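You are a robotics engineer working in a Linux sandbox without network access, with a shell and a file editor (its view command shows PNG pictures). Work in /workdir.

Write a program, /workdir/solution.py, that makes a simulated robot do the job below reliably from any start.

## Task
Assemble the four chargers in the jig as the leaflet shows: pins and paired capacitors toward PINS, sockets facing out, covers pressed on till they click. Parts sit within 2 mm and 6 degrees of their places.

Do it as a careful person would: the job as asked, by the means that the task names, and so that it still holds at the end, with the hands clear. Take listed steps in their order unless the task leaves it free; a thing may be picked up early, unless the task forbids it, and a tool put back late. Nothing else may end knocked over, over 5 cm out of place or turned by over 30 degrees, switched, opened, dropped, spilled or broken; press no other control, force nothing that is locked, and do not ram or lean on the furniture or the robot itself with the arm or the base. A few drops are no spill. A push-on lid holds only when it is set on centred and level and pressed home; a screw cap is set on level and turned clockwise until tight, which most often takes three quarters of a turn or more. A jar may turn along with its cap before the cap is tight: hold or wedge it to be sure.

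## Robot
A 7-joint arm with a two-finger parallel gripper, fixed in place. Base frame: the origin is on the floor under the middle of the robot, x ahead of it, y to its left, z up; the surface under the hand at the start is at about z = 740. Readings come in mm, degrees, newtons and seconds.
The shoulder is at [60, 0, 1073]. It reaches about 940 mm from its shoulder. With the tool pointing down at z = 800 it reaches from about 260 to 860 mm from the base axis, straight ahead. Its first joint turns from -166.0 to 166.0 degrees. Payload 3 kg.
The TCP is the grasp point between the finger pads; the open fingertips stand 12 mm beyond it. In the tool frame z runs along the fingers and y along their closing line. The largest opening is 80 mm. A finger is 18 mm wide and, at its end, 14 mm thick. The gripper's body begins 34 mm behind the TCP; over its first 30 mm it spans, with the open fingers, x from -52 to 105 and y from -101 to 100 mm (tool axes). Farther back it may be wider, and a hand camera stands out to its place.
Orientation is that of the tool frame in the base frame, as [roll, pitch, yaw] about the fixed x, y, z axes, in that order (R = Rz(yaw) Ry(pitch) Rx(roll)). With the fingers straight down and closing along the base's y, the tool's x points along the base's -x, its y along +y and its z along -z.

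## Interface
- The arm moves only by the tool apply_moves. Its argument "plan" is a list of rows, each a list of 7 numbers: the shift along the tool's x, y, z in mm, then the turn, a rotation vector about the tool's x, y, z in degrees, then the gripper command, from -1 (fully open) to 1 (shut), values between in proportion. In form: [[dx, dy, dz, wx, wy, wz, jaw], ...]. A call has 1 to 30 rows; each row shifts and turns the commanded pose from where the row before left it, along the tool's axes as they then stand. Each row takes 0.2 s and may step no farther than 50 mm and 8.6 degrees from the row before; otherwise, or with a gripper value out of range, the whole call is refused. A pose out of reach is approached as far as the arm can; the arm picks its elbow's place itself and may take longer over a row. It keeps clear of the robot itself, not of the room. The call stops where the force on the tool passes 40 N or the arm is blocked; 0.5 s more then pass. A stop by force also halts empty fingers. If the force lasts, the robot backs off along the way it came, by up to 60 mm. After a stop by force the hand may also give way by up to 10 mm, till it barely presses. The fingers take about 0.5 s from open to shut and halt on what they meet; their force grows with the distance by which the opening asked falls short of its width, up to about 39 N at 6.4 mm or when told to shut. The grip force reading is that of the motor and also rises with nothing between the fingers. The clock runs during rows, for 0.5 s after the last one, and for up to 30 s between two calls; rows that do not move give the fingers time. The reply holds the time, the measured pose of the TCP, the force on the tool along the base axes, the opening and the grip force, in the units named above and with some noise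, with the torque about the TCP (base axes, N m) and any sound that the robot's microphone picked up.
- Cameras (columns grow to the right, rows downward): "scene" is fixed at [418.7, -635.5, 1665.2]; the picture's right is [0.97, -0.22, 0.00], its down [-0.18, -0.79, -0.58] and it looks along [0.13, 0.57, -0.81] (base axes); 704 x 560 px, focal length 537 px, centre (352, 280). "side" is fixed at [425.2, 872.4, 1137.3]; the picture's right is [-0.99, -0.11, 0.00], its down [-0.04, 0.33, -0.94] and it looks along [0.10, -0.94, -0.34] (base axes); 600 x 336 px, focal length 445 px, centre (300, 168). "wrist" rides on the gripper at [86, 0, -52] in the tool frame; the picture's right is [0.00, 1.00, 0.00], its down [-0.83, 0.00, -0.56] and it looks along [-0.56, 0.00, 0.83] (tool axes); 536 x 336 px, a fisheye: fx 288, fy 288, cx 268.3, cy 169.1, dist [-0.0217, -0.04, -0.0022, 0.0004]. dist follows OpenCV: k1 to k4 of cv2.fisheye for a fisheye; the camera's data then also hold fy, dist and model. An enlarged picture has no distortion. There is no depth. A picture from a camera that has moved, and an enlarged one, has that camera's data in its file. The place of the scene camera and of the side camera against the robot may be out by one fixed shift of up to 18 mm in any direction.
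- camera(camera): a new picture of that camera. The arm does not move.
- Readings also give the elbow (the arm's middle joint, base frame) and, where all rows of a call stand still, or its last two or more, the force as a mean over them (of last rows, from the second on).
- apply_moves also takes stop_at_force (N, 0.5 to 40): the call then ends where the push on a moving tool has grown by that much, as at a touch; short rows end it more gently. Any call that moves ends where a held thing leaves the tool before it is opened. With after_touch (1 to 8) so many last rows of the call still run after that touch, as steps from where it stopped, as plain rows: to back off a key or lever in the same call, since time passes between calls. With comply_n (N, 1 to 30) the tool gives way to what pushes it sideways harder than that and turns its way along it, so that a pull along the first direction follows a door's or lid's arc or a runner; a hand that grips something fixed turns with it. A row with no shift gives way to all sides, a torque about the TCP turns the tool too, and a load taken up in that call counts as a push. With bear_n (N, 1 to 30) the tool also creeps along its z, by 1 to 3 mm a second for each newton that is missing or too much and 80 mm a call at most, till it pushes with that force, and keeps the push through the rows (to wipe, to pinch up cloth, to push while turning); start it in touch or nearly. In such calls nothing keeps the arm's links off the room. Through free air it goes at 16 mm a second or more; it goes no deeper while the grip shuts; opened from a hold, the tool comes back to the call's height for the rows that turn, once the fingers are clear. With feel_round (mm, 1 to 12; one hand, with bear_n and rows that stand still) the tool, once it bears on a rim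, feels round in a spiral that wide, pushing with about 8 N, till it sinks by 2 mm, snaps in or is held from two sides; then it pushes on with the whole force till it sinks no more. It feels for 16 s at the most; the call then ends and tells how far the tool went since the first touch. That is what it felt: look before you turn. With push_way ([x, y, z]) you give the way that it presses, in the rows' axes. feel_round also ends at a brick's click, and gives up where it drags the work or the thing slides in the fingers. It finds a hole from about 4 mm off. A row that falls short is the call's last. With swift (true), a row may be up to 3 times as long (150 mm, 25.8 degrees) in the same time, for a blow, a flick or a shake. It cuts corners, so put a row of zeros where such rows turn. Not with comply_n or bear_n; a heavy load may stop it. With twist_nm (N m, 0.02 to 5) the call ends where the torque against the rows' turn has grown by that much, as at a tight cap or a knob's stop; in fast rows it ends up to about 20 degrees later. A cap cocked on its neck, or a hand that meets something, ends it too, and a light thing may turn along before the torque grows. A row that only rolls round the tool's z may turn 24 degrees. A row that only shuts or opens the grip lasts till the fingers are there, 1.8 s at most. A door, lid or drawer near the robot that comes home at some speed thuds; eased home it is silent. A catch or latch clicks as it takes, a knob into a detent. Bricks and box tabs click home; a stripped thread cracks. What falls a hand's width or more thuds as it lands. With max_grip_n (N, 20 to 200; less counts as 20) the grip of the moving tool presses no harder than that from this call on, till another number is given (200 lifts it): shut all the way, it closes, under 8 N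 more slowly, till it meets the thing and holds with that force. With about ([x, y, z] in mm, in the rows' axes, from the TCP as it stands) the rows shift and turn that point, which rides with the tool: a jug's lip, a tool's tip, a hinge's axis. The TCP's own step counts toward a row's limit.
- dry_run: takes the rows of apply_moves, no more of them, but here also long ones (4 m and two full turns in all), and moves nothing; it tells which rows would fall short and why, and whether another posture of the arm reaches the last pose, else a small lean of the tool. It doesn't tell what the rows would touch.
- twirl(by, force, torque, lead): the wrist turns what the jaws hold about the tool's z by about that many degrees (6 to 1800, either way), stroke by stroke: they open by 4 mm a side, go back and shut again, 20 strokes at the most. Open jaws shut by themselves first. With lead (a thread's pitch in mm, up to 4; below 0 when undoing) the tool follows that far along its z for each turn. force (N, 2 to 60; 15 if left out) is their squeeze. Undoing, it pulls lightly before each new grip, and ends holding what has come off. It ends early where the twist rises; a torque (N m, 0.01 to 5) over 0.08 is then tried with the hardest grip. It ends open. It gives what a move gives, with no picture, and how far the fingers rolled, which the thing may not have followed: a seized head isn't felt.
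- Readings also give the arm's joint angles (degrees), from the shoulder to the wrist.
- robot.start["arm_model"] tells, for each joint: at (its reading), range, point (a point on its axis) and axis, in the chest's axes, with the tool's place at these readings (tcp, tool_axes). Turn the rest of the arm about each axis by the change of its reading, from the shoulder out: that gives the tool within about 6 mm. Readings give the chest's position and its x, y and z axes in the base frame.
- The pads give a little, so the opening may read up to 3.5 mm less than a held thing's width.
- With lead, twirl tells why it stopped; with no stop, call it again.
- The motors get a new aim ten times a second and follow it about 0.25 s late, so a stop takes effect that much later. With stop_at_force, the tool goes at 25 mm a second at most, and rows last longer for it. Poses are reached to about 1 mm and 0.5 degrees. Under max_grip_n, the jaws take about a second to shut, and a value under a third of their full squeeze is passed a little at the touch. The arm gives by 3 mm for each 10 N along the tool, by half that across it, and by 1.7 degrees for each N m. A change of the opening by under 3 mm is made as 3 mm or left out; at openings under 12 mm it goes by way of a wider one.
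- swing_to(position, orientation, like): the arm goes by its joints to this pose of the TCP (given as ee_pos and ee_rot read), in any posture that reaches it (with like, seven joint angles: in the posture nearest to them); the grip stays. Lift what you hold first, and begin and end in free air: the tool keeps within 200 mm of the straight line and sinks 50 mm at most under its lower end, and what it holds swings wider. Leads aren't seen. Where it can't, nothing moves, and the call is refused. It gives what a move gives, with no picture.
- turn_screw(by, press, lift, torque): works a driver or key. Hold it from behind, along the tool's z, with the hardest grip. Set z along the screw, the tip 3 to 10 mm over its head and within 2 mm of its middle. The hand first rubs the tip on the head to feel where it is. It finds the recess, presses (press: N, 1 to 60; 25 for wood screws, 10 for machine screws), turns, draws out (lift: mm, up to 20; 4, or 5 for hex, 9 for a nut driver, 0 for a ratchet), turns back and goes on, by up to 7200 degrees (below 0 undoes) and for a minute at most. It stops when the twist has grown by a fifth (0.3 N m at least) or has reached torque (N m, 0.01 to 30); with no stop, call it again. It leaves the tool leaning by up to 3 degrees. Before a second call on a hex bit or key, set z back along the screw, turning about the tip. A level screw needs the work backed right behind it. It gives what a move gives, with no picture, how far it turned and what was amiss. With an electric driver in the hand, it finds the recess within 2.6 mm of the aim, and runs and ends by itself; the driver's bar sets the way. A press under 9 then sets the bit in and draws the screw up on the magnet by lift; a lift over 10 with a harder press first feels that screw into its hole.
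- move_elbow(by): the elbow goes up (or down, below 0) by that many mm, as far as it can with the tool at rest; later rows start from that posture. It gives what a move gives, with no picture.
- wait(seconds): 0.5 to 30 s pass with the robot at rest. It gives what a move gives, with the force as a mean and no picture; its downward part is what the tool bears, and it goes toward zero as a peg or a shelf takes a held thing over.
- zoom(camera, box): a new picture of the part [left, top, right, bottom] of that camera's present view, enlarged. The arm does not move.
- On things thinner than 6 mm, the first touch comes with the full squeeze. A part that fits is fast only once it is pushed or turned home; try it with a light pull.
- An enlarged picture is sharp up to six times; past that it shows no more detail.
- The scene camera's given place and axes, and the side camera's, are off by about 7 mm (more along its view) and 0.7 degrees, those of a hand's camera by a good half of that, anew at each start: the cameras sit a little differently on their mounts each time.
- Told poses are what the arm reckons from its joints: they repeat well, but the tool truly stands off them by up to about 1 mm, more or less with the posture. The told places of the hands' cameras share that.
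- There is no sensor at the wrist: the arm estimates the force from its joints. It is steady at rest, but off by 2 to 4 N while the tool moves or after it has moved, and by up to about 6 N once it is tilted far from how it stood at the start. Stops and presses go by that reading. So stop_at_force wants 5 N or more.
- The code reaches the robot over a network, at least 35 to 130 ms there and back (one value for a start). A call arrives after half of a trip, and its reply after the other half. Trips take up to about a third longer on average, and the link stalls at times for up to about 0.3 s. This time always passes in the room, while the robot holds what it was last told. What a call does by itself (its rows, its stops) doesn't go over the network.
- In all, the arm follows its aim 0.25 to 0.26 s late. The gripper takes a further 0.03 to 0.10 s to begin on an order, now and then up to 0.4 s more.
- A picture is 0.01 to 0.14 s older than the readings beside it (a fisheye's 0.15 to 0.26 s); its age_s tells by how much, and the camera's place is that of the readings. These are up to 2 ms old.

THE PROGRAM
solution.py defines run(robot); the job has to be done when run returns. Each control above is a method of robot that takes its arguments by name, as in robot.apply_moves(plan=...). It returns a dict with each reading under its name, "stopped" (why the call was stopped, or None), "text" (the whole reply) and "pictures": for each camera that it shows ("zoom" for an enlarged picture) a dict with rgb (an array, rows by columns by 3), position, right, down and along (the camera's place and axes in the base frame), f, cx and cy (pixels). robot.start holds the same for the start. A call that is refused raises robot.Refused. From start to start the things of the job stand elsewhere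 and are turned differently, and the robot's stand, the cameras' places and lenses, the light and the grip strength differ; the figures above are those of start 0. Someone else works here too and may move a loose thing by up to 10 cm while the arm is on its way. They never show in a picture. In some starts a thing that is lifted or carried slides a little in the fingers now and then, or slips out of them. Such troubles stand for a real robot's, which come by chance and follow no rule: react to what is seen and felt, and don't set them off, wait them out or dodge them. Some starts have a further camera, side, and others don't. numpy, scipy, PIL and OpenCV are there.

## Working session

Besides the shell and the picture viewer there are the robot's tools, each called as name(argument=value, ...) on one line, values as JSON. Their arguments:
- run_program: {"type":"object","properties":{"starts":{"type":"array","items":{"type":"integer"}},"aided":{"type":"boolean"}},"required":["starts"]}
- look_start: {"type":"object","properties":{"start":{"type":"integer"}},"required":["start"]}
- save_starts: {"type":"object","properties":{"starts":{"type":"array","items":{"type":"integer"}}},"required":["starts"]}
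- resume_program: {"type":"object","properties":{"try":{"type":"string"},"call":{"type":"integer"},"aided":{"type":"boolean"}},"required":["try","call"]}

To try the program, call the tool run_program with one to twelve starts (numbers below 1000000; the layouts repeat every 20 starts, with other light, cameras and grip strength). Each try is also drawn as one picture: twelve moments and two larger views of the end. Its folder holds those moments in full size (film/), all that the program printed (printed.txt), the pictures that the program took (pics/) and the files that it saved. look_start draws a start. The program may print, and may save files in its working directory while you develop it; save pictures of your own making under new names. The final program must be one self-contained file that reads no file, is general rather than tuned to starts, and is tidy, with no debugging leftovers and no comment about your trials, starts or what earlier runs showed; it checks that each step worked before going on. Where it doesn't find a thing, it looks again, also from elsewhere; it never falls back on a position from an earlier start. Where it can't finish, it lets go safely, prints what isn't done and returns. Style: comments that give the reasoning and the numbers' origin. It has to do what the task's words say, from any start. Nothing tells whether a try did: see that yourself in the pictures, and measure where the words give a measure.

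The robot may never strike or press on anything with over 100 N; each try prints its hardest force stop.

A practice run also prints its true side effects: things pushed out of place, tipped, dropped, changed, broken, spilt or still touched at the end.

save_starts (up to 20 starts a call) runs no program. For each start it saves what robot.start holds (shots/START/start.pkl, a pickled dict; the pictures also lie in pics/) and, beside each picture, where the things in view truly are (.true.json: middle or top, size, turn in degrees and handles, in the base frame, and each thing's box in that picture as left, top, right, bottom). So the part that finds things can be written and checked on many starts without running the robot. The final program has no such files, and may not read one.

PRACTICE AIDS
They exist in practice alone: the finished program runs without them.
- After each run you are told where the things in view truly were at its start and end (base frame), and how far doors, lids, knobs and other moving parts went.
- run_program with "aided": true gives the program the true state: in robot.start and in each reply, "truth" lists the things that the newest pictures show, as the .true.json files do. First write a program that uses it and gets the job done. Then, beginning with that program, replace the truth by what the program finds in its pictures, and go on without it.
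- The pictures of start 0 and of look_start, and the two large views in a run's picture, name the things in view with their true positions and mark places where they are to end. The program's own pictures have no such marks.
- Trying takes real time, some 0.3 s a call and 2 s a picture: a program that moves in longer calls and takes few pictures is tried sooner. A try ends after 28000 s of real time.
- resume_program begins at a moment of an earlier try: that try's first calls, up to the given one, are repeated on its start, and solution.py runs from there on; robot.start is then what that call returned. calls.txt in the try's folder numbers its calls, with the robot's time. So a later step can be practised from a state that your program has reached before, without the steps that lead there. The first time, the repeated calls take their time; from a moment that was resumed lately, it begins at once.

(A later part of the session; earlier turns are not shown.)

```bash
cd /workdir/dev; ls -la; wc -l p*.py z*.py; cat p1_geom.py p2_models.py
```

```text
total 320
drwxr-xr-x 6 agent agent  4096 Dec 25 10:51 .
drwxr-xr-x 7 agent agent  4096 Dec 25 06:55 ..
drwxr-xr-x 2 agent agent  4096 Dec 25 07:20 __pycache__
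-rwxr-xr-x 1 agent agent   114 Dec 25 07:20 build.sh
drwxr-xr-x 2 agent agent  4096 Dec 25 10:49 cache
-rw-r--r-- 1 agent agent  3139 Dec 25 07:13 dims.py
-rw-r--r-- 1 agent agent   253 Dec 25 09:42 ed.py
-rw-r--r-- 1 agent agent   374 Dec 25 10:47 ends.py
-rw-r--r-- 1 agent agent  2467 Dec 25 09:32 env.py
-rw-r--r-- 1 agent agent   733 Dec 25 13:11 hv.py
-rw-r--r-- 1 agent agent  3725 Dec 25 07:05 lib.py
-rw-r--r-- 1 agent agent   184 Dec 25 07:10 m0.npy
-rw-r--r-- 1 agent agent  1558 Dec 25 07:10 meas.py
-rw-r--r-- 1 agent agent   693 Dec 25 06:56 mont.py
-rw-r--r-- 1 agent agent   256 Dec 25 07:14 mount0.npy
drwxr-xr-x 2 agent agent  4096 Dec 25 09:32 old
-rw-r--r-- 1 agent agent  7829 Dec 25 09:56 p1_geom.py
-rw-r--r-- 1 agent agent  9372 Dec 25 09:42 p2_models.py
-rw-r--r-- 1 agent agent  8960 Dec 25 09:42 p3_fit.py
-rw-r--r-- 1 agent agent  8937 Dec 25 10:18 p4_arm.py
-rw-r--r-- 1 agent agent  2486 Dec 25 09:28 p5_calib.py
-rw-r--r-- 1 agent agent 13634 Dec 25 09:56 p6_survey.py
-rw-r--r-- 1 agent agent 14273 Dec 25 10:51 p7_plan.py
-rw-r--r-- 1 agent agent  8479 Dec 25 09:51 p8_hunt.py
-rw-r--r-- 1 agent agent 21344 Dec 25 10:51 p9_job.py
-rwxr-xr-x 1 agent agent   393 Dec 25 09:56 rep.sh
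-rw-r--r-- 1 agent agent  1218 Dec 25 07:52 t1.py
-rw-r--r-- 1 agent agent   372 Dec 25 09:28 t10.py
-rw-r--r-- 1 agent agent   944 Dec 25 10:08 t11.py
-rw-r--r-- 1 agent agent   844 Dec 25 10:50 t12.py
-rw-r--r-- 1 agent agent   825 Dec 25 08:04 t2.py
-rw-r--r-- 1 agent agent  1241 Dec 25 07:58 t3.py
-rw-r--r-- 1 agent agent  1501 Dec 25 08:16 t4.py
-rw-r--r-- 1 agent agent   717 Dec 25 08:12 t5.py
-rw-r--r-- 1 agent agent   813 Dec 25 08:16 t6.py
-rw-r--r-- 1 agent agent   358 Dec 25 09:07 t7.py
-rw-r--r-- 1 agent agent  1204 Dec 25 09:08 t8.py
-rw-r--r-- 1 agent agent  1123 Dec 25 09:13 t9.py
-rw-r--r-- 1 agent agent   993 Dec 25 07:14 t_jig.py
-rw-r--r-- 1 agent agent  2687 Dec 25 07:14 t_parts.py
-rw-r--r-- 1 agent agent  3068 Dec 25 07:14 t_parts2.py
-rw-r--r-- 1 agent agent  1486 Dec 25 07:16 t_stats.py
-rw-r--r-- 1 agent agent   851 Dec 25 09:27 tc.py
-rw-r--r-- 1 agent agent  1362 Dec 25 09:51 th.py
-rw-r--r-- 1 agent agent  1475 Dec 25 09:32 tp.py
-rw-r--r-- 1 agent agent   255 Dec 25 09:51 tpr.py
-rw-r--r-- 1 agent agent  1302 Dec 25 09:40 tv.py
drwxr-xr-x 2 agent agent  4096 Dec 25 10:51 v025
-rw-r--r-- 1 agent agent  5107 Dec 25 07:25 x1.py
-rw-r--r-- 1 agent agent  1687 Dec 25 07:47 x2.py
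-rw-r--r-- 1 agent agent   796 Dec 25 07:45 x3.py
-rw-r--r-- 1 agent agent  1556 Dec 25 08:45 x4.py
-rw-r--r-- 1 agent agent   648 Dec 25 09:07 x5.py
-rw-r--r-- 1 agent agent   256 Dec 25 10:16 x6.py
-rw-r--r-- 1 agent agent   855 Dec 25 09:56 xh.py
-rw-r--r-- 1 agent agent    97 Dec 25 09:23 xs.py
-rw-r--r-- 1 agent agent  5170 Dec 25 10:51 zdbg.py
-rw-r--r-- 1 agent agent  1287 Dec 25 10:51 zdrop.py
   215 p1_geom.py
   179 p2_models.py
   173 p3_fit.py
   177 p4_arm.py
    44 p5_calib.py
   233 p6_survey.py
   259 p7_plan.py
   149 p8_hunt.py
   417 p9_job.py
    82 zdbg.py
    23 zdrop.py
  1951 total
"""Assembles four chargers in their jig."""
import collections
import contextlib
import functools
import itertools
import math

import cv2
import numpy as np
from numpy.lib.stride_tricks import sliding_window_view
from scipy import fft, ndimage, sparse
from scipy.spatial import ConvexHull
from scipy.spatial.transform import Rotation


# ---------------------------------------------------------------------------
# Poses: 4 x 4 matrices, in mm and degrees
# ---------------------------------------------------------------------------

def turn(vector):
    return Rotation.from_rotvec(vector, degrees=True).as_matrix()


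def turn_of(matrix):
    return Rotation.from_matrix(matrix[:3, :3]).as_rotvec(degrees=True)


def pose(place=(0, 0, 0), axes=None):
    out = np.eye(4)
    out[:3, 3] = place
    if axes is not None:
        out[:3, :3] = axes
    return out


def flat(x, y, z, yaw=0.0):
    """The pose of something that lies level."""
    return pose((x, y, z), turn((0, 0, yaw)))


def nudge(change):
    """A pose from three shifts and a rotation vector."""
    return pose(change[:3], turn(change[3:6]))


def inv(frame):
    return pose(-frame[:3, :3].T @ frame[:3, 3], frame[:3, :3].T)


def carry(frame, points):
    return np.asarray(points, float) @ frame[:3, :3].T + frame[:3, 3]


def yaw_of(frame):
    return math.degrees(math.atan2(frame[1, 0], frame[0, 0]))


def wrap(angle, period=360.0):
    return (angle + period / 2) % period - period / 2


def unit(vectors):
    return vectors / (np.linalg.norm(vectors, axis=-1, keepdims=True) + 1e-12)


def norm(vector):
    return float(np.linalg.norm(vector))


def raised(frame, by):
    return flat(0, 0, by) @ frame


def apart(a, b):
    """The angle between two poses' axes."""
    return math.degrees(math.acos(np.clip(((a[:3, :3] * b[:3, :3]).sum() - 1) / 2, -1, 1)))


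def swing(a, b):
    """The shortest turn from one direction to another, as a rotation vector."""
    axis = np.cross(a, b)
    return unit(axis) * math.degrees(math.atan2(norm(axis), np.dot(a, b)))


def directions(step):
    """Unit vectors spread evenly over the sphere, about step degrees apart, from straight up on."""
    count = int(4 * math.pi / math.radians(step) ** 2)
    z, around = 1 - 2 * np.arange(count) / count, np.arange(count) * math.pi * (3 - math.sqrt(5))
    return np.column_stack([np.sqrt(1 - z * z) * np.cos(around), np.sqrt(1 - z * z) * np.sin(around), z])


# ---------------------------------------------------------------------------
# Shapes: every thing is a union of convex solids
# ---------------------------------------------------------------------------

# Rough RGB of each material. They only tell which way the colour steps across an edge.
BLUE, METAL, ORANGE = (55, 95, 135), (175, 185, 195), (150, 85, 30)
WHITE, BLACK, CARD = (165, 172, 175), (40, 43, 48), (160, 160, 120)
OLIVE, YELLOW, TEAL = (60, 72, 42), (200, 220, 130), (25, 95, 90)
ANY = (np.nan,) * 3


def rect(x0, x1, y0, y1, z):
    return [(x0, y0, z), (x1, y0, z), (x1, y1, z), (x0, y1, z)]


def level(outline, z):
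    return [(x, y, z) for x, y in outline]


def loft(tone, *rings):
    """A convex solid through rings with the same number of corners."""
    return tone, np.array(rings, float)


def box(tone, x0, x1, y0, y1, z0, z1):
    return loft(tone, rect(x0, x1, y0, y1, z0), rect(x0, x1, y0, y1, z1))


def circle(a, b, radius):
    return [(a + radius * math.cos(t), b + radius * math.sin(t)) for t in np.arange(12) * math.pi / 6]


def post(tone, x, y, radius, z0, z1):
    return loft(tone, level(circle(x, y, radius), z0), level(circle(x, y, radius), z1))


def rod(tone, outline, x0, x1):
    """An outline in (y, z), drawn out along x."""
    return loft(tone, *[[(x, y, z) for y, z in outline] for x in (x0, x1)])


def mirrored(solids, *axes):
    """The solids together with their mirror images in each of the axes."""
    for axis in axes:
        solids = solids + [(tone, rings * np.where(np.arange(3) == axis, -1, 1)) for tone, rings in solids]
    return solids


def moved(solids, frame):
    return [(tone, carry(frame, rings)) for tone, rings in solids]


class Shape:
    """Convex solids, with their faces for casting rays and their edges for matching pictures."""

    def __init__(self, solids):
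        self.solids = solids
        self.tones = np.array([tone for tone, _ in solids], float)
        self.corners = [rings.reshape(-1, 3) for _, rings in solids]
        faces = [np.unique(ConvexHull(c).equations.round(4), axis=0) for c in self.corners]
        most = max(map(len, faces))
        self.faces = np.array([f[np.arange(most) % len(f)] for f in faces], np.float32)
        self.edges = np.concatenate([self.edges_of(rings) for _, rings in solids])
        every = np.concatenate(self.corners)
        self.low, self.high = every.min(0), every.max(0)
        self.middle = (self.low + self.high) / 2
        self.radius = norm(self.high - self.low) / 2

    @staticmethod
    def edges_of(rings):
        around = np.stack([rings, np.roll(rings, -1, axis=1)], axis=2).reshape(-1, 2, 3)
        along = np.stack([rings[:-1], rings[1:]], axis=2).reshape(-1, 2, 3)
        return np.concatenate([around, along])

    def samples(self, spacing):
        """Points along the edges, with the edges' directions and the length each point stands for."""
        span = self.edges[:, 1] - self.edges[:, 0]
        length = np.linalg.norm(span, axis=1)
        count = np.where(length > 0.45 * spacing, np.maximum(1, np.round(length / spacing)), 0).astype(int)
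        edge = np.repeat(np.arange(len(count)), count)
        share = (np.arange(len(edge)) - np.repeat(np.cumsum(count) - count, count) + 0.5) / count[edge]
        return self.edges[edge, 0] + span[edge] * share[:, None], unit(span[edge]), length[edge] / count[edge]


def skin(solids):
    """Points all over these solids, at most 1 mm apart."""
    points = [np.zeros((0, 3))]
    for _, rings in solids:
        corners = rings.reshape(-1, 3)
        for triangle in corners[ConvexHull(corners).simplices]:
            sides = np.linalg.norm(np.roll(triangle, 1, 0) - np.roll(triangle, 2, 0), axis=1)
            a, b, c = np.roll(triangle, -sides.argmax(), 0)
            s, t = np.meshgrid(*[np.linspace(0, 1, 2 + int(norm(end - a))) for end in (b, c)])
            inside = s + t < 1.001
            points.append(a + np.outer(s[inside], b - a) + np.outer(t[inside], c - a))
    return np.vstack(points)


def cast(bodies, origin, rays):
    """First hit of each unit ray on a list of (shape, pose): distance, face normal and tone."""
    depth = np.full(len(rays), np.inf)
    normal = np.zeros((len(rays), 3))
    tone = np.full((len(rays), 3), np.nan)
    for shape, frame in bodies:
        start = carry(inv(frame), origin)
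        local = (rays @ frame[:3, :3]).astype(np.float32)
        for faces, corners, colour in zip(shape.faces, shape.corners, shape.tones):
            # Only the rays that pass the solid's bounding ball are cut with its faces.
            middle = corners.mean(0)
            reach = np.linalg.norm(corners - middle, axis=1).max()
            near = np.flatnonzero(norm(middle - start) ** 2 - (local @ (middle - start)) ** 2 < reach ** 2 + 1)
            if not len(near):
                continue
            slope = local[near] @ faces[:, :3].T
            cut = -(faces[:, :3] @ start + faces[:, 3]) / np.where(abs(slope) < 1e-9, 1e-9, slope)
            enter = np.where(slope <= -1e-9, cut, -np.inf)
            first = enter.max(1)
            hit = (first < np.where(slope > -1e-9, cut, np.inf).min(1)) & (first > 0) & (first < depth[near])
            depth[near[hit]] = first[hit]
            normal[near[hit]] = faces[enter[hit].argmax(1), :3] @ frame[:3, :3].T
            tone[near[hit]] = colour
    return depth, normal, tone


# ---------------------------------------------------------------------------
# The parts, the jig and the hand. All sizes were measured in close pictures of the parts.
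# A part's frame stands under it, with x toward PINS once it is in its place.
# ---------------------------------------------------------------------------

PLATE = 10.0                                # the jig plate's thickness
NESTS = (108.0, 36.0, -36.0, -108.0)        # y of nests 1 to 4, on a 72 mm pitch
FLOOR, RIM = 2.6, 14.0                      # heights of a shell's floor and of its walls
SLOT = 45.6                                 # the slots for a block's tabs, from a shell's middle
LIP = 4.0                                   # how far a cover's lips reach into the shell
FINGERTIP = 12.0                            # beyond the TCP


def wall_outline(inner):
    """A side wall of a shell or cover from above; the outer corners have a 3 mm radius."""
    return [(-51.9, inner), (51.9, inner), (51.1, 22.1), (49, 22.95), (-49, 22.95), (-51.1, 22.1)]


def shell_solids(tone):
    wall = loft(tone, level(wall_outline(20.4), 0.6), level(wall_outline(20.4), RIM))
    ribs = [box(tone, 38.7, 43.87, 17.35, 20.5, 1, RIM), box(tone, 47.33, 52, 17.35, 20.5, 1, RIM)]
    return mirrored([wall] + mirrored(ribs, 0), 1) + [box(tone, -52, 52, -20.4, 20.4, 0.2, FLOOR)]


def cover_solids(tone):
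    def top(inset, z):
        quarter = np.array([(52 - inset, 20), (51.1 - 0.7 * inset, 22.1 - 0.7 * inset), (49, 22.95 - inset)])
        half = np.vstack([quarter, quarter[::-1] * (-1, 1)])
        return level(np.vstack([half, -half]), z)

    side = [loft(tone, level(wall_outline(20.4), LIP), level(wall_outline(20.4), 12)),
            box(tone, -38, 38, 18.6, 20.2, 0, 12)] + mirrored([box(tone, 47.3, 52, 17.3, 20.5, LIP, 12)], 0)
    return mirrored(side, 1) + [loft(tone, top(0, 11.4), top(0, 13.3), top(0.7, 14))]


def block_solids(tone):
    """What pin and socket blocks share: a body with a tab at each end, bevelled below."""
    body = loft(tone, rect(-6.1, 6.1, -16.2, 16.2, 0), rect(-6.4, 6.4, -17, 17, 1), rect(-6.4, 6.4, -17, 17, 18),
                rect(-6.2, 6.2, -16.4, 16.4, 18.7))
    tabs = loft(tone, rect(-0.8, 0.8, -19.2, 19.2, 0), rect(-1.53, 1.53, -20.08, 20.08, 1),
                rect(-1.53, 1.53, -20.08, 20.08, 11.35))
    return [body, tabs]


def flat_pin_solids():
    """The pins' sides mirror whatever lies round them, so only their bright top edges are modelled."""
    return block_solids(WHITE) + mirrored([box(METAL, 6, 22.2, 5.6, 7.1, 12.6, 13)], 1)


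def round_pin_solids():
    plug = rod(BLACK, [(-17.7, 7), (-12.5, 0.1), (12.5, 0.1), (17.7, 7), (12.5, 14), (-12.5, 14)], 6.3, 24.4)
    pin = [rod(BLACK, circle(9.5, 7, 1.9), 24, 34), rod(ANY, circle(9.5, 7, 2), 34, 42.5)]
    return block_solids(BLACK) + [plug] + mirrored(pin, 1)


TRANSFORMER = flat(-7.85, -3.2, 0, -2.4)    # on the board


def board_solids():
    taper = [(-11, -18.95), (-3, -18.95), (19, -18.4), (38, -18.4), (38, 18.4), (19, 18.4), (-3, 18.95), (-11, 18.95)]
    card = [loft(CARD, level(taper, 1.6), level(taper, 2.9)), box(CARD, -38, -11, -18.95, 18.95, 1.6, 2.9)]
    ears = [box(CARD, x0, x1, -20, 20, 1.6, 2.9) for x0, x1 in ((-38, -35), (-11, -5), (37.3, 38))]
    transformer = [box(BLACK, -10, 9, -8, 8, 2.9, 5.6), box(OLIVE, -7.6, 7.6, -8.9, 8.9, 5.6, 14.4),
                   box(BLACK, -7.3, 7.3, -8.1, 8.1, 14, 16.3), box(YELLOW, -5.3, 5.3, -5.3, 5.3, 16, 17.4)]
    cans = [post(BLACK, 27.05, -1.76, 4.75, 2.9, 18.2), post(BLACK, 21.0, -12.76, 4.75, 2.9, 18.2),
            post(TEAL, -31.3, 9.77, 4.75, 2.9, 15.8)]
    return card + ears + moved(transformer, TRANSFORMER) + cans


def small_components():
    """The board's chips, disc capacitors and other low parts."""
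    return [box(ANY, -37, 37, -18, 18, 2.9, 6.5), box(ANY, -14, 2, -17, -13, 6, 10.5), box(ANY, -33, -25, -2, 2, 6, 10.5),
            box(ANY, 28, 34, -14, -8, 6, 9), post(ANY, 15.5, 9.6, 3, 6, 10.5)]


def jig_solids():
    """The jig, from the plate's top under the middle of the row of nests."""
    bar = rod(ORANGE, [(23.5, 0), (29, 0), (29, 6.8), (25, 6.8), (23.5, 4.8)], 32.05, 57.9)
    end = loft(ORANGE, rect(52.5, 57.9, 18.5, 26, 0), rect(52.5, 57.9, 18.5, 26, 4.8), rect(54, 57.9, 18.5, 26, 6.8))
    nest = mirrored([bar, end], 0, 1) + [box(ORANGE, 53.1, 68.85, -14.85, 14.85, 0, 2.1)]
    return [s for y in NESTS for s in moved(nest, flat(0, y, 0))] + [box(METAL, -69.5, 81.5, -159.3, 159.3, -PLATE, 0)]


def fingers(width):
    """The two fingers at this opening, in the tool frame; above its tip a finger slants outward."""
    y = width / 2
    tip = box(ANY, -10, 10, y + 0.7, y + 15, -10, FINGERTIP + 0.8)
    shank = loft(ANY, rect(-13, 13, y + 13, y + 30, -36), rect(-10, 10, y + 6, y + 16, -6))
    return Shape(mirrored([tip, shank], 1))


def patch(x0, x1, y0, y1, z, pitch):
    """Points on a rectangle and on its mirror image in y."""
    xs, ys = [np.linspace(a, b, 2 + int((b - a) / pitch)) for a, b in ((x0, x1), (y0, y1))]
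    return [(x, side * y, z) for x in xs for y in ys for side in (1, -1)]


# Points on the shut fingers, and on the rest of the hand with its camera, in the tool frame.
FINGERS = np.array([p for z in (FINGERTIP, 5, -3) for p in patch(-9, 9, 0.01, 14, z, 6)] + patch(-11, 11, 9, 23, -18, 12))
HAND = np.array(patch(-27, 27, 9, 101, -34, 18) + patch(-34, 34, 9, 101, -60, 30) + patch(-54, -30, 9, 30, -48, 25)
                + patch(72, 112, 0, 16, -40, 20) + patch(40, 112, 0, 16, -75, 25) + patch(-55, 55, 25, 55, -110, 55))


def finger_points(opening):
    """FINGERS at an opening, or at each of an array of openings."""
    return FINGERS + np.multiply.outer(np.divide(opening, 2), np.sign(FINGERS) * (0, 1, 0))


def hand_pose(place, heading, pitch=0.0, roll=0.0):
    """The tool pointing down, its camera looking toward heading; pitch > 0 lifts the camera."""
    return pose(place, turn((0, 0, heading)) @ np.diag([-1.0, 1, -1]) @ turn((roll, 0, 0)) @ turn((0, pitch, 0)))


# Where a part is held to be put in, the jaws shutting along its y: the middle of the grip, its
# width, and the heights of the fingertips and of the top of what they hold.
Handle = collections.namedtuple("Handle", "x y width tips top")

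UP = np.array([0.0, 0.0, 1.0])


class Kind:
    """A kind of part.

    seat: its pose in the shell; entry: how far over that it first meets it. clutter: solids that
    are in the fingers' way but neither serve as a grip nor show as edges.
    """

    def __init__(self, name, role, solids, seat, entry, handle, clutter=()):
        self.name, self.role, self.shape = name, role, Shape(solids)
        self.seat, self.entry, self.handle = seat, entry, handle
        self.skin, self.clutter = skin(solids), skin(clutter)
        self.either_way = role in ("shell", "cover")
        # Blocks can tumble when they fall; the flat parts at most come to lean on something.
        self.tumbles = role in ("pins", "socket")
        # Which of its directions is up in each way that it can be laid down: upright, or on a flat face.
        self.rests = np.array([UP, (1, 0, 0), (-1, 0, 0)][:{"pins": 2, "socket": 3}.get(role, 1)])
        # Against the table's blue, white parts are 1.05 times as bright or more, black ones under 0.8.
        self.brightness = {WHITE: (0.85, 9), BLACK: (0, 1.05), CARD: (0, 9)}[solids[0][0]]


# Boards and blocks end up between the shell's walls, so they are held by what stays above the rim:
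# 14 - 2.6 = 11.4 mm over their feet, and 0.5 mm to spare.
DEPTH = RIM - FLOOR
BY_ENDS = Handle(0, 0, 34, DEPTH + 0.5, 18.7)
BY_TRANSFORMER = Handle(*TRANSFORMER[:2, 3], 17.8, DEPTH + 0.5, 17.4)
TONES = {"white": WHITE, "black": BLACK}
SHELLS = {colour: Kind(colour + " shell", "shell", shell_solids(tone), np.eye(4), 6.8, Handle(0, 0, 46, 3, RIM))
          for colour, tone in TONES.items()}
BOARDS = dict.fromkeys(TONES, Kind("board", "board", board_solids(), flat(0, 0, FLOOR), DEPTH - 1.6, BY_TRANSFORMER,
                                   small_components()))
PINS = {"white": Kind("flat pin block", "pins", flat_pin_solids(), flat(SLOT, 0, FLOOR), DEPTH, BY_ENDS,
                      mirrored([box(ANY, 6, 22.2, 5.6, 7.1, 6.5, 13)], 1)),
        "black": Kind("round pin block", "pins", round_pin_solids(), flat(SLOT, 0, FLOOR), DEPTH, BY_ENDS)}
SOCKETS = {colour: Kind(colour + " socket block", "socket", block_solids(tone), flat(-SLOT, 0, FLOOR), DEPTH, BY_ENDS)
           for colour, tone in TONES.items()}
# A cover's lips pass the tops of the blocks, 21.3 mm up, 11.3 mm before it is home.
COVERS = {colour: Kind(colour + " cover", "cover", cover_solids(tone), flat(0, 0, RIM - LIP), 11.3,
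                       Handle(0, 0, 46, LIP + 1.5, RIM)) for colour, tone in TONES.items()}
JIG = Shape(jig_solids())

# The leaflet: white chargers with flat pins in nests 1 and 2, black ones with round pins in 3 and 4;
# steps 2 to 6 put in all shells, then all boards, pin blocks, socket blocks and covers.
COLOURS = ("white", "white", "black", "black")
STEPS = (SHELLS, BOARDS, PINS, SOCKETS, COVERS)


class Part:
    def __init__(self, kind, frame):
        self.kind, self.frame = kind, frame

    @property
    def body(self):
        return self.kind.shape, self.frame

    @property
    def middle(self):
        return carry(self.frame, self.kind.shape.middle)
```

```bash
cd /workdir/dev; cat p3_fit.py p4_arm.py
```

```text
# ---------------------------------------------------------------------------
# Pictures, and fitting a shape's edges to them
# ---------------------------------------------------------------------------

class View:
    """An enlarged (so undistorted) picture with the pose of its camera."""

    def __init__(self, picture, mount, hand):
        self.rgb = np.ascontiguousarray(picture["rgb"])
        self.hand = hand                                                  # the fingers, which hide things
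        self.f = picture["f"]
        self.centre = np.array([picture["cx"], picture["cy"]]) - 0.5      # as an array index
        u, _, v = np.linalg.svd(np.column_stack([picture[k] for k in ("right", "down", "along")]))
        self.told = pose(picture["position"], u @ v)
        self.frame = self.told @ mount
        self.soft = cv2.GaussianBlur(self.rgb.astype(np.float32), (0, 0), 0.8)

    @property
    def place(self):
        return self.frame[:3, 3]

    def project(self, points):
        local = carry(inv(self.frame), points)
        return self.centre + self.f * local[..., :2] / np.maximum(local[..., 2:], 1e-3)

    def rays(self, pixels):
        xy = (np.asarray(pixels, float) - self.centre) / self.f
        return unit(np.concatenate([xy, np.ones_like(xy[..., :1])], axis=-1) @ self.frame[:3, :3].T)

    def on_level(self, pixels, z):
        rays = self.rays(pixels)
        return self.place + rays * (z - self.place[2]) / np.minimum(rays[..., 2:], -1e-3)

    def holds(self, pixels, margin=2):
        size = np.array(self.rgb.shape[1::-1])
        return ((pixels > margin) & (pixels < size - 1 - margin)).all(axis=-1)

    def pick(self, image, pixels):
        """The image's values at a two-dimensional array of pixels."""
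        return cv2.remap(image, pixels.astype(np.float32), None, cv2.INTER_LINEAR, borderMode=cv2.BORDER_REPLICATE)

    def grain(self, point):
        """Millimetres to a pixel at this point."""
        return carry(inv(self.frame), point)[2] / self.f


def visible_edges(eye, points, along, bodies, ground):
    """Which of these edge points show from the eye, the direction across each, and its colour step.

    Rays just left and right of a point tell whether it is hidden, and whether depth, slope or
    material changes there at all.
    """
    sight = points - eye
    distance = np.linalg.norm(sight, axis=1)
    across = np.cross(along, sight / distance[:, None])
    oblique = np.linalg.norm(across, axis=1) > 0.3
    across = unit(across)
    (d0, n0, t0), (d1, n1, t1) = [cast(bodies, eye, unit(sight + s * across)) for s in (-0.08, 0.08)]
    t0[np.isinf(d0)], t1[np.isinf(d1)] = ground, ground
    d0, d1 = np.minimum(d0, 1e4), np.minimum(d1, 1e4)
    step = np.nan_to_num(t1 - t0)
    coloured = np.linalg.norm(step, axis=1) > 45
    real = coloured | (abs(d0 - d1) > 1.5) | ((n0 * n1).sum(1) < 0.8)
    return oblique & real & (abs(np.minimum(d0, d1) - distance) < 0.6), across, unit(step) * coloured[:, None]


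class Edges:
    """For each visible edge point of a shape, the strongest colour steps found across it."""

    def __init__(self, view, shape, frame, others, ground, reach):
        self.view = view
        self.grain = grain = view.grain(carry(frame, shape.middle))
        self.spacing = max(1.5, 7 * grain)
        points, along, length = shape.samples(self.spacing)
        points, along = carry(frame, points), along @ frame[:3, :3].T
        inside = view.holds(view.project(points), 4)
        points, along, length = points[inside], along[inside], length[inside]
        shown, across, step = visible_edges(view.place, points, along, [(shape, frame), view.hand, *others], ground)
        points, along, length, step = points[shown], along[shown], length[shown], step[shown]
        self.points, self.across = points, across[shown]
        self.offset, self.strength = np.zeros((2, len(points), 4))
        if not len(points):
            return
        pace = 0.7 * grain
        offsets = np.arange(-int(reach / pace) - 3, int(reach / pace) + 4) * pace
        line = self.points[:, None] + offsets[:, None] * self.across[:, None]
        sideways = (along * length[:, None])[:, None]
        profile = np.mean([view.pick(view.soft, view.project(line + s * sideways))
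                           for s in (-0.36, -0.18, 0, 0.18, 0.36)], axis=0)
        slope = np.gradient(profile, axis=1) / 0.7
        signed = np.maximum(0, np.einsum("nkc,nc->nk", slope, step))
        rise = np.where(step.any(1)[:, None], signed, np.linalg.norm(slope, axis=2))
        before, here, after = rise[:, :-2], rise[:, 1:-1], rise[:, 2:]
        # Steps between dark faces are small, so each is weighed against the brightness around it.
        peaks = np.where((here > before) & (here >= after), here, 0) * 8 / np.sqrt(profile[:, 1:-1].mean(2) + 4)
        exact = offsets[1:-1] + pace * (after - before) / (2 * np.maximum(2 * here - before - after, 1e-6))
        best = np.argsort(-peaks, axis=1)[:, :4]
        height = np.take_along_axis(peaks, best, 1)
        self.offset = np.where(height > 0, np.take_along_axis(exact, best, 1), 0)
        # Steps under about 4 levels a pixel may be grain or soft shadow; faint neighbours of a strong
        # step count for less.
        self.strength = height ** 2 / (height ** 2 + 16) * np.sqrt(height / (height[:, :1] + 1e-6))

    def slopes(self, frame):
        """How far each point moves across its edge for each of the six changes of nudge() to frame."""
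        arm = np.cross(self.points - frame[:3, 3], self.across) * math.pi / 180
        return np.hstack([self.across @ frame[:3, :3], arm @ frame[:3, :3]])


SCATTER = np.random.default_rng(0).normal(size=(1500, 6))


def agreement(miss, strength, width):
    return strength * np.exp(-0.5 * (miss / width) ** 2)


def settle(slopes, offset, strength, change, prior, spread, widths):
    """Least squares on the nearest steps, with an ever narrower tolerance and a pull to the prior."""
    rows = np.arange(len(slopes))
    for width in widths:
        score = agreement(offset - (slopes @ change)[:, None], strength, width)
        nearest = score.argmax(1)
        # Neighbouring points share their errors, so each counts as if it were 0.5 mm off.
        weight = score[rows, nearest] / 0.5 ** 2
        normal = slopes.T @ (slopes * weight[:, None]) + np.diag(1 / spread ** 2)
        change = np.linalg.solve(normal, slopes.T @ (weight * offset[rows, nearest]) + prior / spread ** 2)
    return change


# support: the share of the expected edges that the pictures show. evidence: the length of those found
# less that of those missed, which lets a shape with more edges win over a plainer one that also fits.
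Match = collections.namedtuple("Match", "frame support evidence")

SEEN = 0.42         # a shape at its true pose has 0.5 to 0.9 support, at a wrong one under 0.4


def fit(views, shape, frame, spread, others=(), ground=ANY, pivot=None):
    """The pose near frame at which the shape's edges lie best on the pictures' edges.

    spread: how far off frame may be, along and about the axes of pivot, or else its own.
    """
    spread = np.array(spread, float)
    first = pivot = frame if pivot is None else pivot
    riding = inv(pivot) @ frame
    lever = np.r_[1, 1, 1, np.full(3, math.radians(1) * shape.radius * 0.7)]
    for stage in range(3):
        reach = min(7.0, 1.0 + 1.6 * norm(spread * lever)) if stage == 0 else 1.3
        found = [Edges(view, shape, frame, others, ground, reach) for view in views]
        slopes = np.concatenate([e.slopes(pivot) for e in found])
        if len(slopes) < 12:
            return Match(frame, 0.0, 0.0)
        offset = np.concatenate([e.offset for e in found])
        strength = np.concatenate([e.strength for e in found])
        fine = max(0.15, 0.8 * min(e.grain for e in found))
        back = inv(pivot) @ first
        prior = np.r_[back[:3, 3], turn_of(back)]
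        starts, width = np.zeros((1, 6)), 2.5 * fine
        if stage == 0:
            # Many starts keep the fit off the wrong one of two parallel edges.
            width = max(width, 0.3 * (spread * lever).max())
            some = slice(None, None, 1 + len(slopes) // 250)
            miss = offset[some][None] - (SCATTER * spread @ slopes[some].T)[..., None]
            ranks = np.argsort(-agreement(miss, strength[some], width).max(2).sum(1))
            starts = np.vstack([starts, SCATTER[ranks[:10]] * spread])
        ends = [settle(slopes, offset, strength, s, prior, spread, np.geomspace(width, fine, 8)) for s in starts]
        scores = [agreement(offset - (slopes @ e)[:, None], strength, 2 * fine).max(1).mean() for e in ends]
        change, support = ends[int(np.argmax(scores))], max(scores)
        pivot = pivot @ nudge(change)
        frame = pivot @ riding
    length = sum(len(e.points) * e.spacing for e in found) / len(views)
    return Match(frame, float(support), float((support - 0.43) * length))


# ---------------------------------------------------------------------------
# The arm
# ---------------------------------------------------------------------------

class Trouble(Exception):
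    """A step went wrong."""


def told_pose(reply):
    return pose(reply["ee_pos"], Rotation.from_euler("xyz", reply["ee_rot"], degrees=True).as_matrix())


def backed(tool, by):
    """The tool drawn back along its fingers."""
    return tool @ flat(0, 0, -by)


class Arm:
    """Moves the tool through poses in the base frame, and takes pictures with its camera."""

    def __init__(self, robot):
        self.robot = robot
        self.reply = robot.start
        self.tool = told_pose(self.reply)       # as measured
        self.aim = self.tool                    # as commanded
        self.came_from = self.tool              # before the last call
        self.opening = 80.0
        self.lens = robot.start["pictures"]["wrist"]
        axes = np.column_stack([self.lens[k] for k in ("right", "down", "along")])
        self.eye = inv(self.tool) @ pose(self.lens["position"], axes)
        self.mount = np.eye(4)                  # the camera's true pose against its told one
        self.shoulder = np.add(robot.start["chest position"], robot.start["arm_model"]["point"][1])
        self.sounds = ""
        self.bumped = False                     # whether it has met something where it expected free air

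    @property
    def width(self):
        return self.reply["width"]

    def bearing(self, place):
        return math.degrees(math.atan2(place[1] - self.shoulder[1], place[0] - self.shoulder[0]))

    def split(self, frame):
        """A tool pose as bearing, distance and height from the shoulder, then lean and heading from there.

        The last joint lets the heading run from 119 degrees right of the arm's bearing to 209 left
        of it. Counting it within that range makes every turn go the way that the joint allows.
        """
        bearing = self.bearing(frame[:3, 3])
        local = flat(0, 0, 0, -bearing) @ pose(-self.shoulder) @ frame
        lean = swing(-UP, local[:3, 2])
        heading = 45 + wrap(yaw_of(turn(-lean) @ local[:3, :3]) + 180 - 45)
        return np.array([bearing, local[0, 3], local[2, 3], lean[0], lean[1], heading])

    def join(self, numbers):
        bearing, distance, height, sideways, inward, heading = numbers
        return (flat(*self.shoulder, bearing) @ pose((distance, 0, height), turn((sideways, inward, 0)))
                @ hand_pose((0, 0, 0), heading))

    def path(self, start, end, step):
        """Poses from start to end, in an arc round the robot and at most 7.5 degrees apart."""
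        a, b = self.split(start), self.split(end)
        change = b - a
        length = norm((math.radians(change[0]) * max(a[1], b[1]), change[1], change[2]))
        count = max(1, math.ceil(max(length / step, (norm(change[3:5]) + abs(change[5] + change[0])) / 7.5)))
        return [self.join(a + change * k / count) for k in range(1, count + 1)]

    def wrist(self, frame):
        """The wrist's centre: by the arm's model 207 mm behind the TCP and 88 mm off the tool's axis."""
        axis = frame[:3, 2]
        flange = frame[:3, 3] - 207 * axis
        inward = self.shoulder - flange
        return flange + 88 * unit(inward - (inward @ axis) * axis)

    def strain(self, frame):
        """A price for how near a tool pose is to what the arm cannot do; from 100 on it cannot.

        Upper arm and forearm are 327 and 393 mm long, and the forearm's axis dips 12 degrees under its chord.
        """
        axis, wrist = frame[:3, 2], self.wrist(frame) - self.shoulder
        stretch = norm(wrist)
        corner = math.acos(np.clip((393 ** 2 + stretch ** 2 - 327 ** 2) / (2 * 393 * stretch), -1, 1))
        dip = -math.asin(wrist[2] / stretch) + corner + math.radians(12)
        forearm = np.r_[unit(wrist[:2]) * math.cos(dip), -math.sin(dip)]
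        # With the tool in line with the forearm the wrist loses an axis, and it bends back by 33 degrees at most.
        bend = math.degrees(math.acos(np.clip(forearm @ axis, -1, 1)))
        back = math.degrees(math.asin(np.r_[unit(wrist[:2]) * math.sin(dip), math.cos(dip)] @ axis))
        heading = self.split(frame)[5]
        return (np.interp(stretch, (200, 235, 695, 708, 714, 718), (100, 0, 0, 4, 14, 100))
                + np.interp(bend, (0, 8, 16, 25), (40, 14, 3, 0)) + np.interp(back, (0, 22, 30), (0, 20, 100))
                + np.interp(heading, (-119, -112, -95, 185, 202, 209), (100, 8, 0, 0, 8, 100)))

    def note(self, reply):
        self.reply, self.came_from, self.tool = reply, self.tool, told_pose(reply)
        self.sounds += str(reply.get("heard", ""))

    def move(self, *targets, step=40.0, opening=None, rest=0, **options):
        """Goes through the targets and stays for rest rows. Tells whether it got there unstopped."""
        if opening is not None:
            self.opening = opening
        poses = [self.aim]
        for target in targets:
            poses += self.path(poses[-1], target, step)
        poses += [poses[-1]] * rest
        for first in range(1, len(poses), 30):
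            rows = []
            for goal in poses[first:first + 30]:
                # The robot rounds each row, so what is rounded off here is made up in the next.
                change = inv(self.aim) @ goal
                row = np.r_[change[:3, 3].round(1), turn_of(change).round(2)]
                self.aim = self.aim @ nudge(row)
                rows.append(row.tolist() + [1 - self.opening / 40])
            self.note(self.robot.apply_moves(plan=rows, **options))
            if self.reply["stopped"] or "out of reach" in self.reply["text"]:
                self.aim = self.tool
                return False
        return True

    def go(self, *targets, **options):
        """A move through free air, where nothing should stop it."""
        if not self.move(*targets, **options):
            self.bumped |= "force" in str(self.reply["stopped"])
            raise Trouble("the arm was stopped: %s" % (self.reply["stopped"] or "out of reach"))
        # Friction accounts for 1 mm between aim and tool; more than that is a slip in the reckoning.
        if norm(self.tool[:3, 3] - self.aim[:3, 3]) > 2 or apart(self.aim, self.tool) > 0.8:
            self.aim = self.tool

    def set_opening(self, opening):
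        self.move(opening=opening, rest=3)

    def steer(self, home, way, heights):
        """Comes in to way(home, height) for these heights, and gives the aim that brings the tool to home itself.

        Friction in the joints leaves the tool up to 1 mm off its aim. Taking out 0.6 of that at each
        height closes in on the line without hunting round it.
        """
        aim = home
        for height in heights:
            self.go(way(aim, height), step=15, rest=1)
            shift = way(home, height)[:3, 3] - self.tool[:3, 3]
            twist = turn_of(home @ inv(self.tool))
            aim = pose(aim[:3, 3] + 0.6 * shift * (abs(shift) > 0.2), turn(0.6 * twist * (abs(twist) > 0.15)) @ aim[:3, :3])
        return aim

    def viewing(self, point, heading, pitch, distance):
        """The tool's pose at which the camera looks straight at the point from this distance."""
        camera = hand_pose((0, 0, 0), heading, pitch) @ self.eye
        return hand_pose(point - camera[:3, 3] - distance * camera[:3, 2], heading, pitch)

    def lookout(self, bearing, distance, z, heading, pitch):
        """The tool's pose with the camera at this place round the shoulder; heading counts from the bearing."""
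        return self.viewing(carry(flat(*self.shoulder[:2], z, bearing), (distance, 0, 0)), bearing + heading, pitch, 0)

    def fisheye(self, points):
        """Where points fall in the hand camera's plain picture."""
        local = carry(inv(self.tool @ self.eye @ self.mount), points)
        angle = np.arctan2(np.linalg.norm(local[:, :2], axis=1), local[:, 2])
        bent = angle * (1 + sum(k * angle ** (2 * n + 2) for n, k in enumerate(self.lens["dist"])))
        return (self.lens["cx"], self.lens["cy"]) + unit(local[:, :2]) * bent[:, None] * self.lens["f"]

    def look(self, points):
        """An enlarged picture of the part of the hand camera's view that holds these points."""
        pixels = self.fisheye(np.asarray(points, float))
        size = np.array(self.lens["rgb"].shape[1::-1])
        low = np.clip(pixels.min(0), 0, size - 60)
        return self.zoom(*low, *np.clip(pixels.max(0), low + 60, size))

    def zoom(self, *corners):
        reply = self.robot.zoom(camera="wrist", box=[int(v) for v in corners])
        return View(reply["pictures"]["zoom"], self.mount, (fingers(self.width), self.tool))


def box_round(shape, frame, margin):
    low, high = shape.low - (margin, margin, 0), shape.high + (margin, margin, 0)
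    return carry(frame, list(itertools.product(*zip(low, high))))
```

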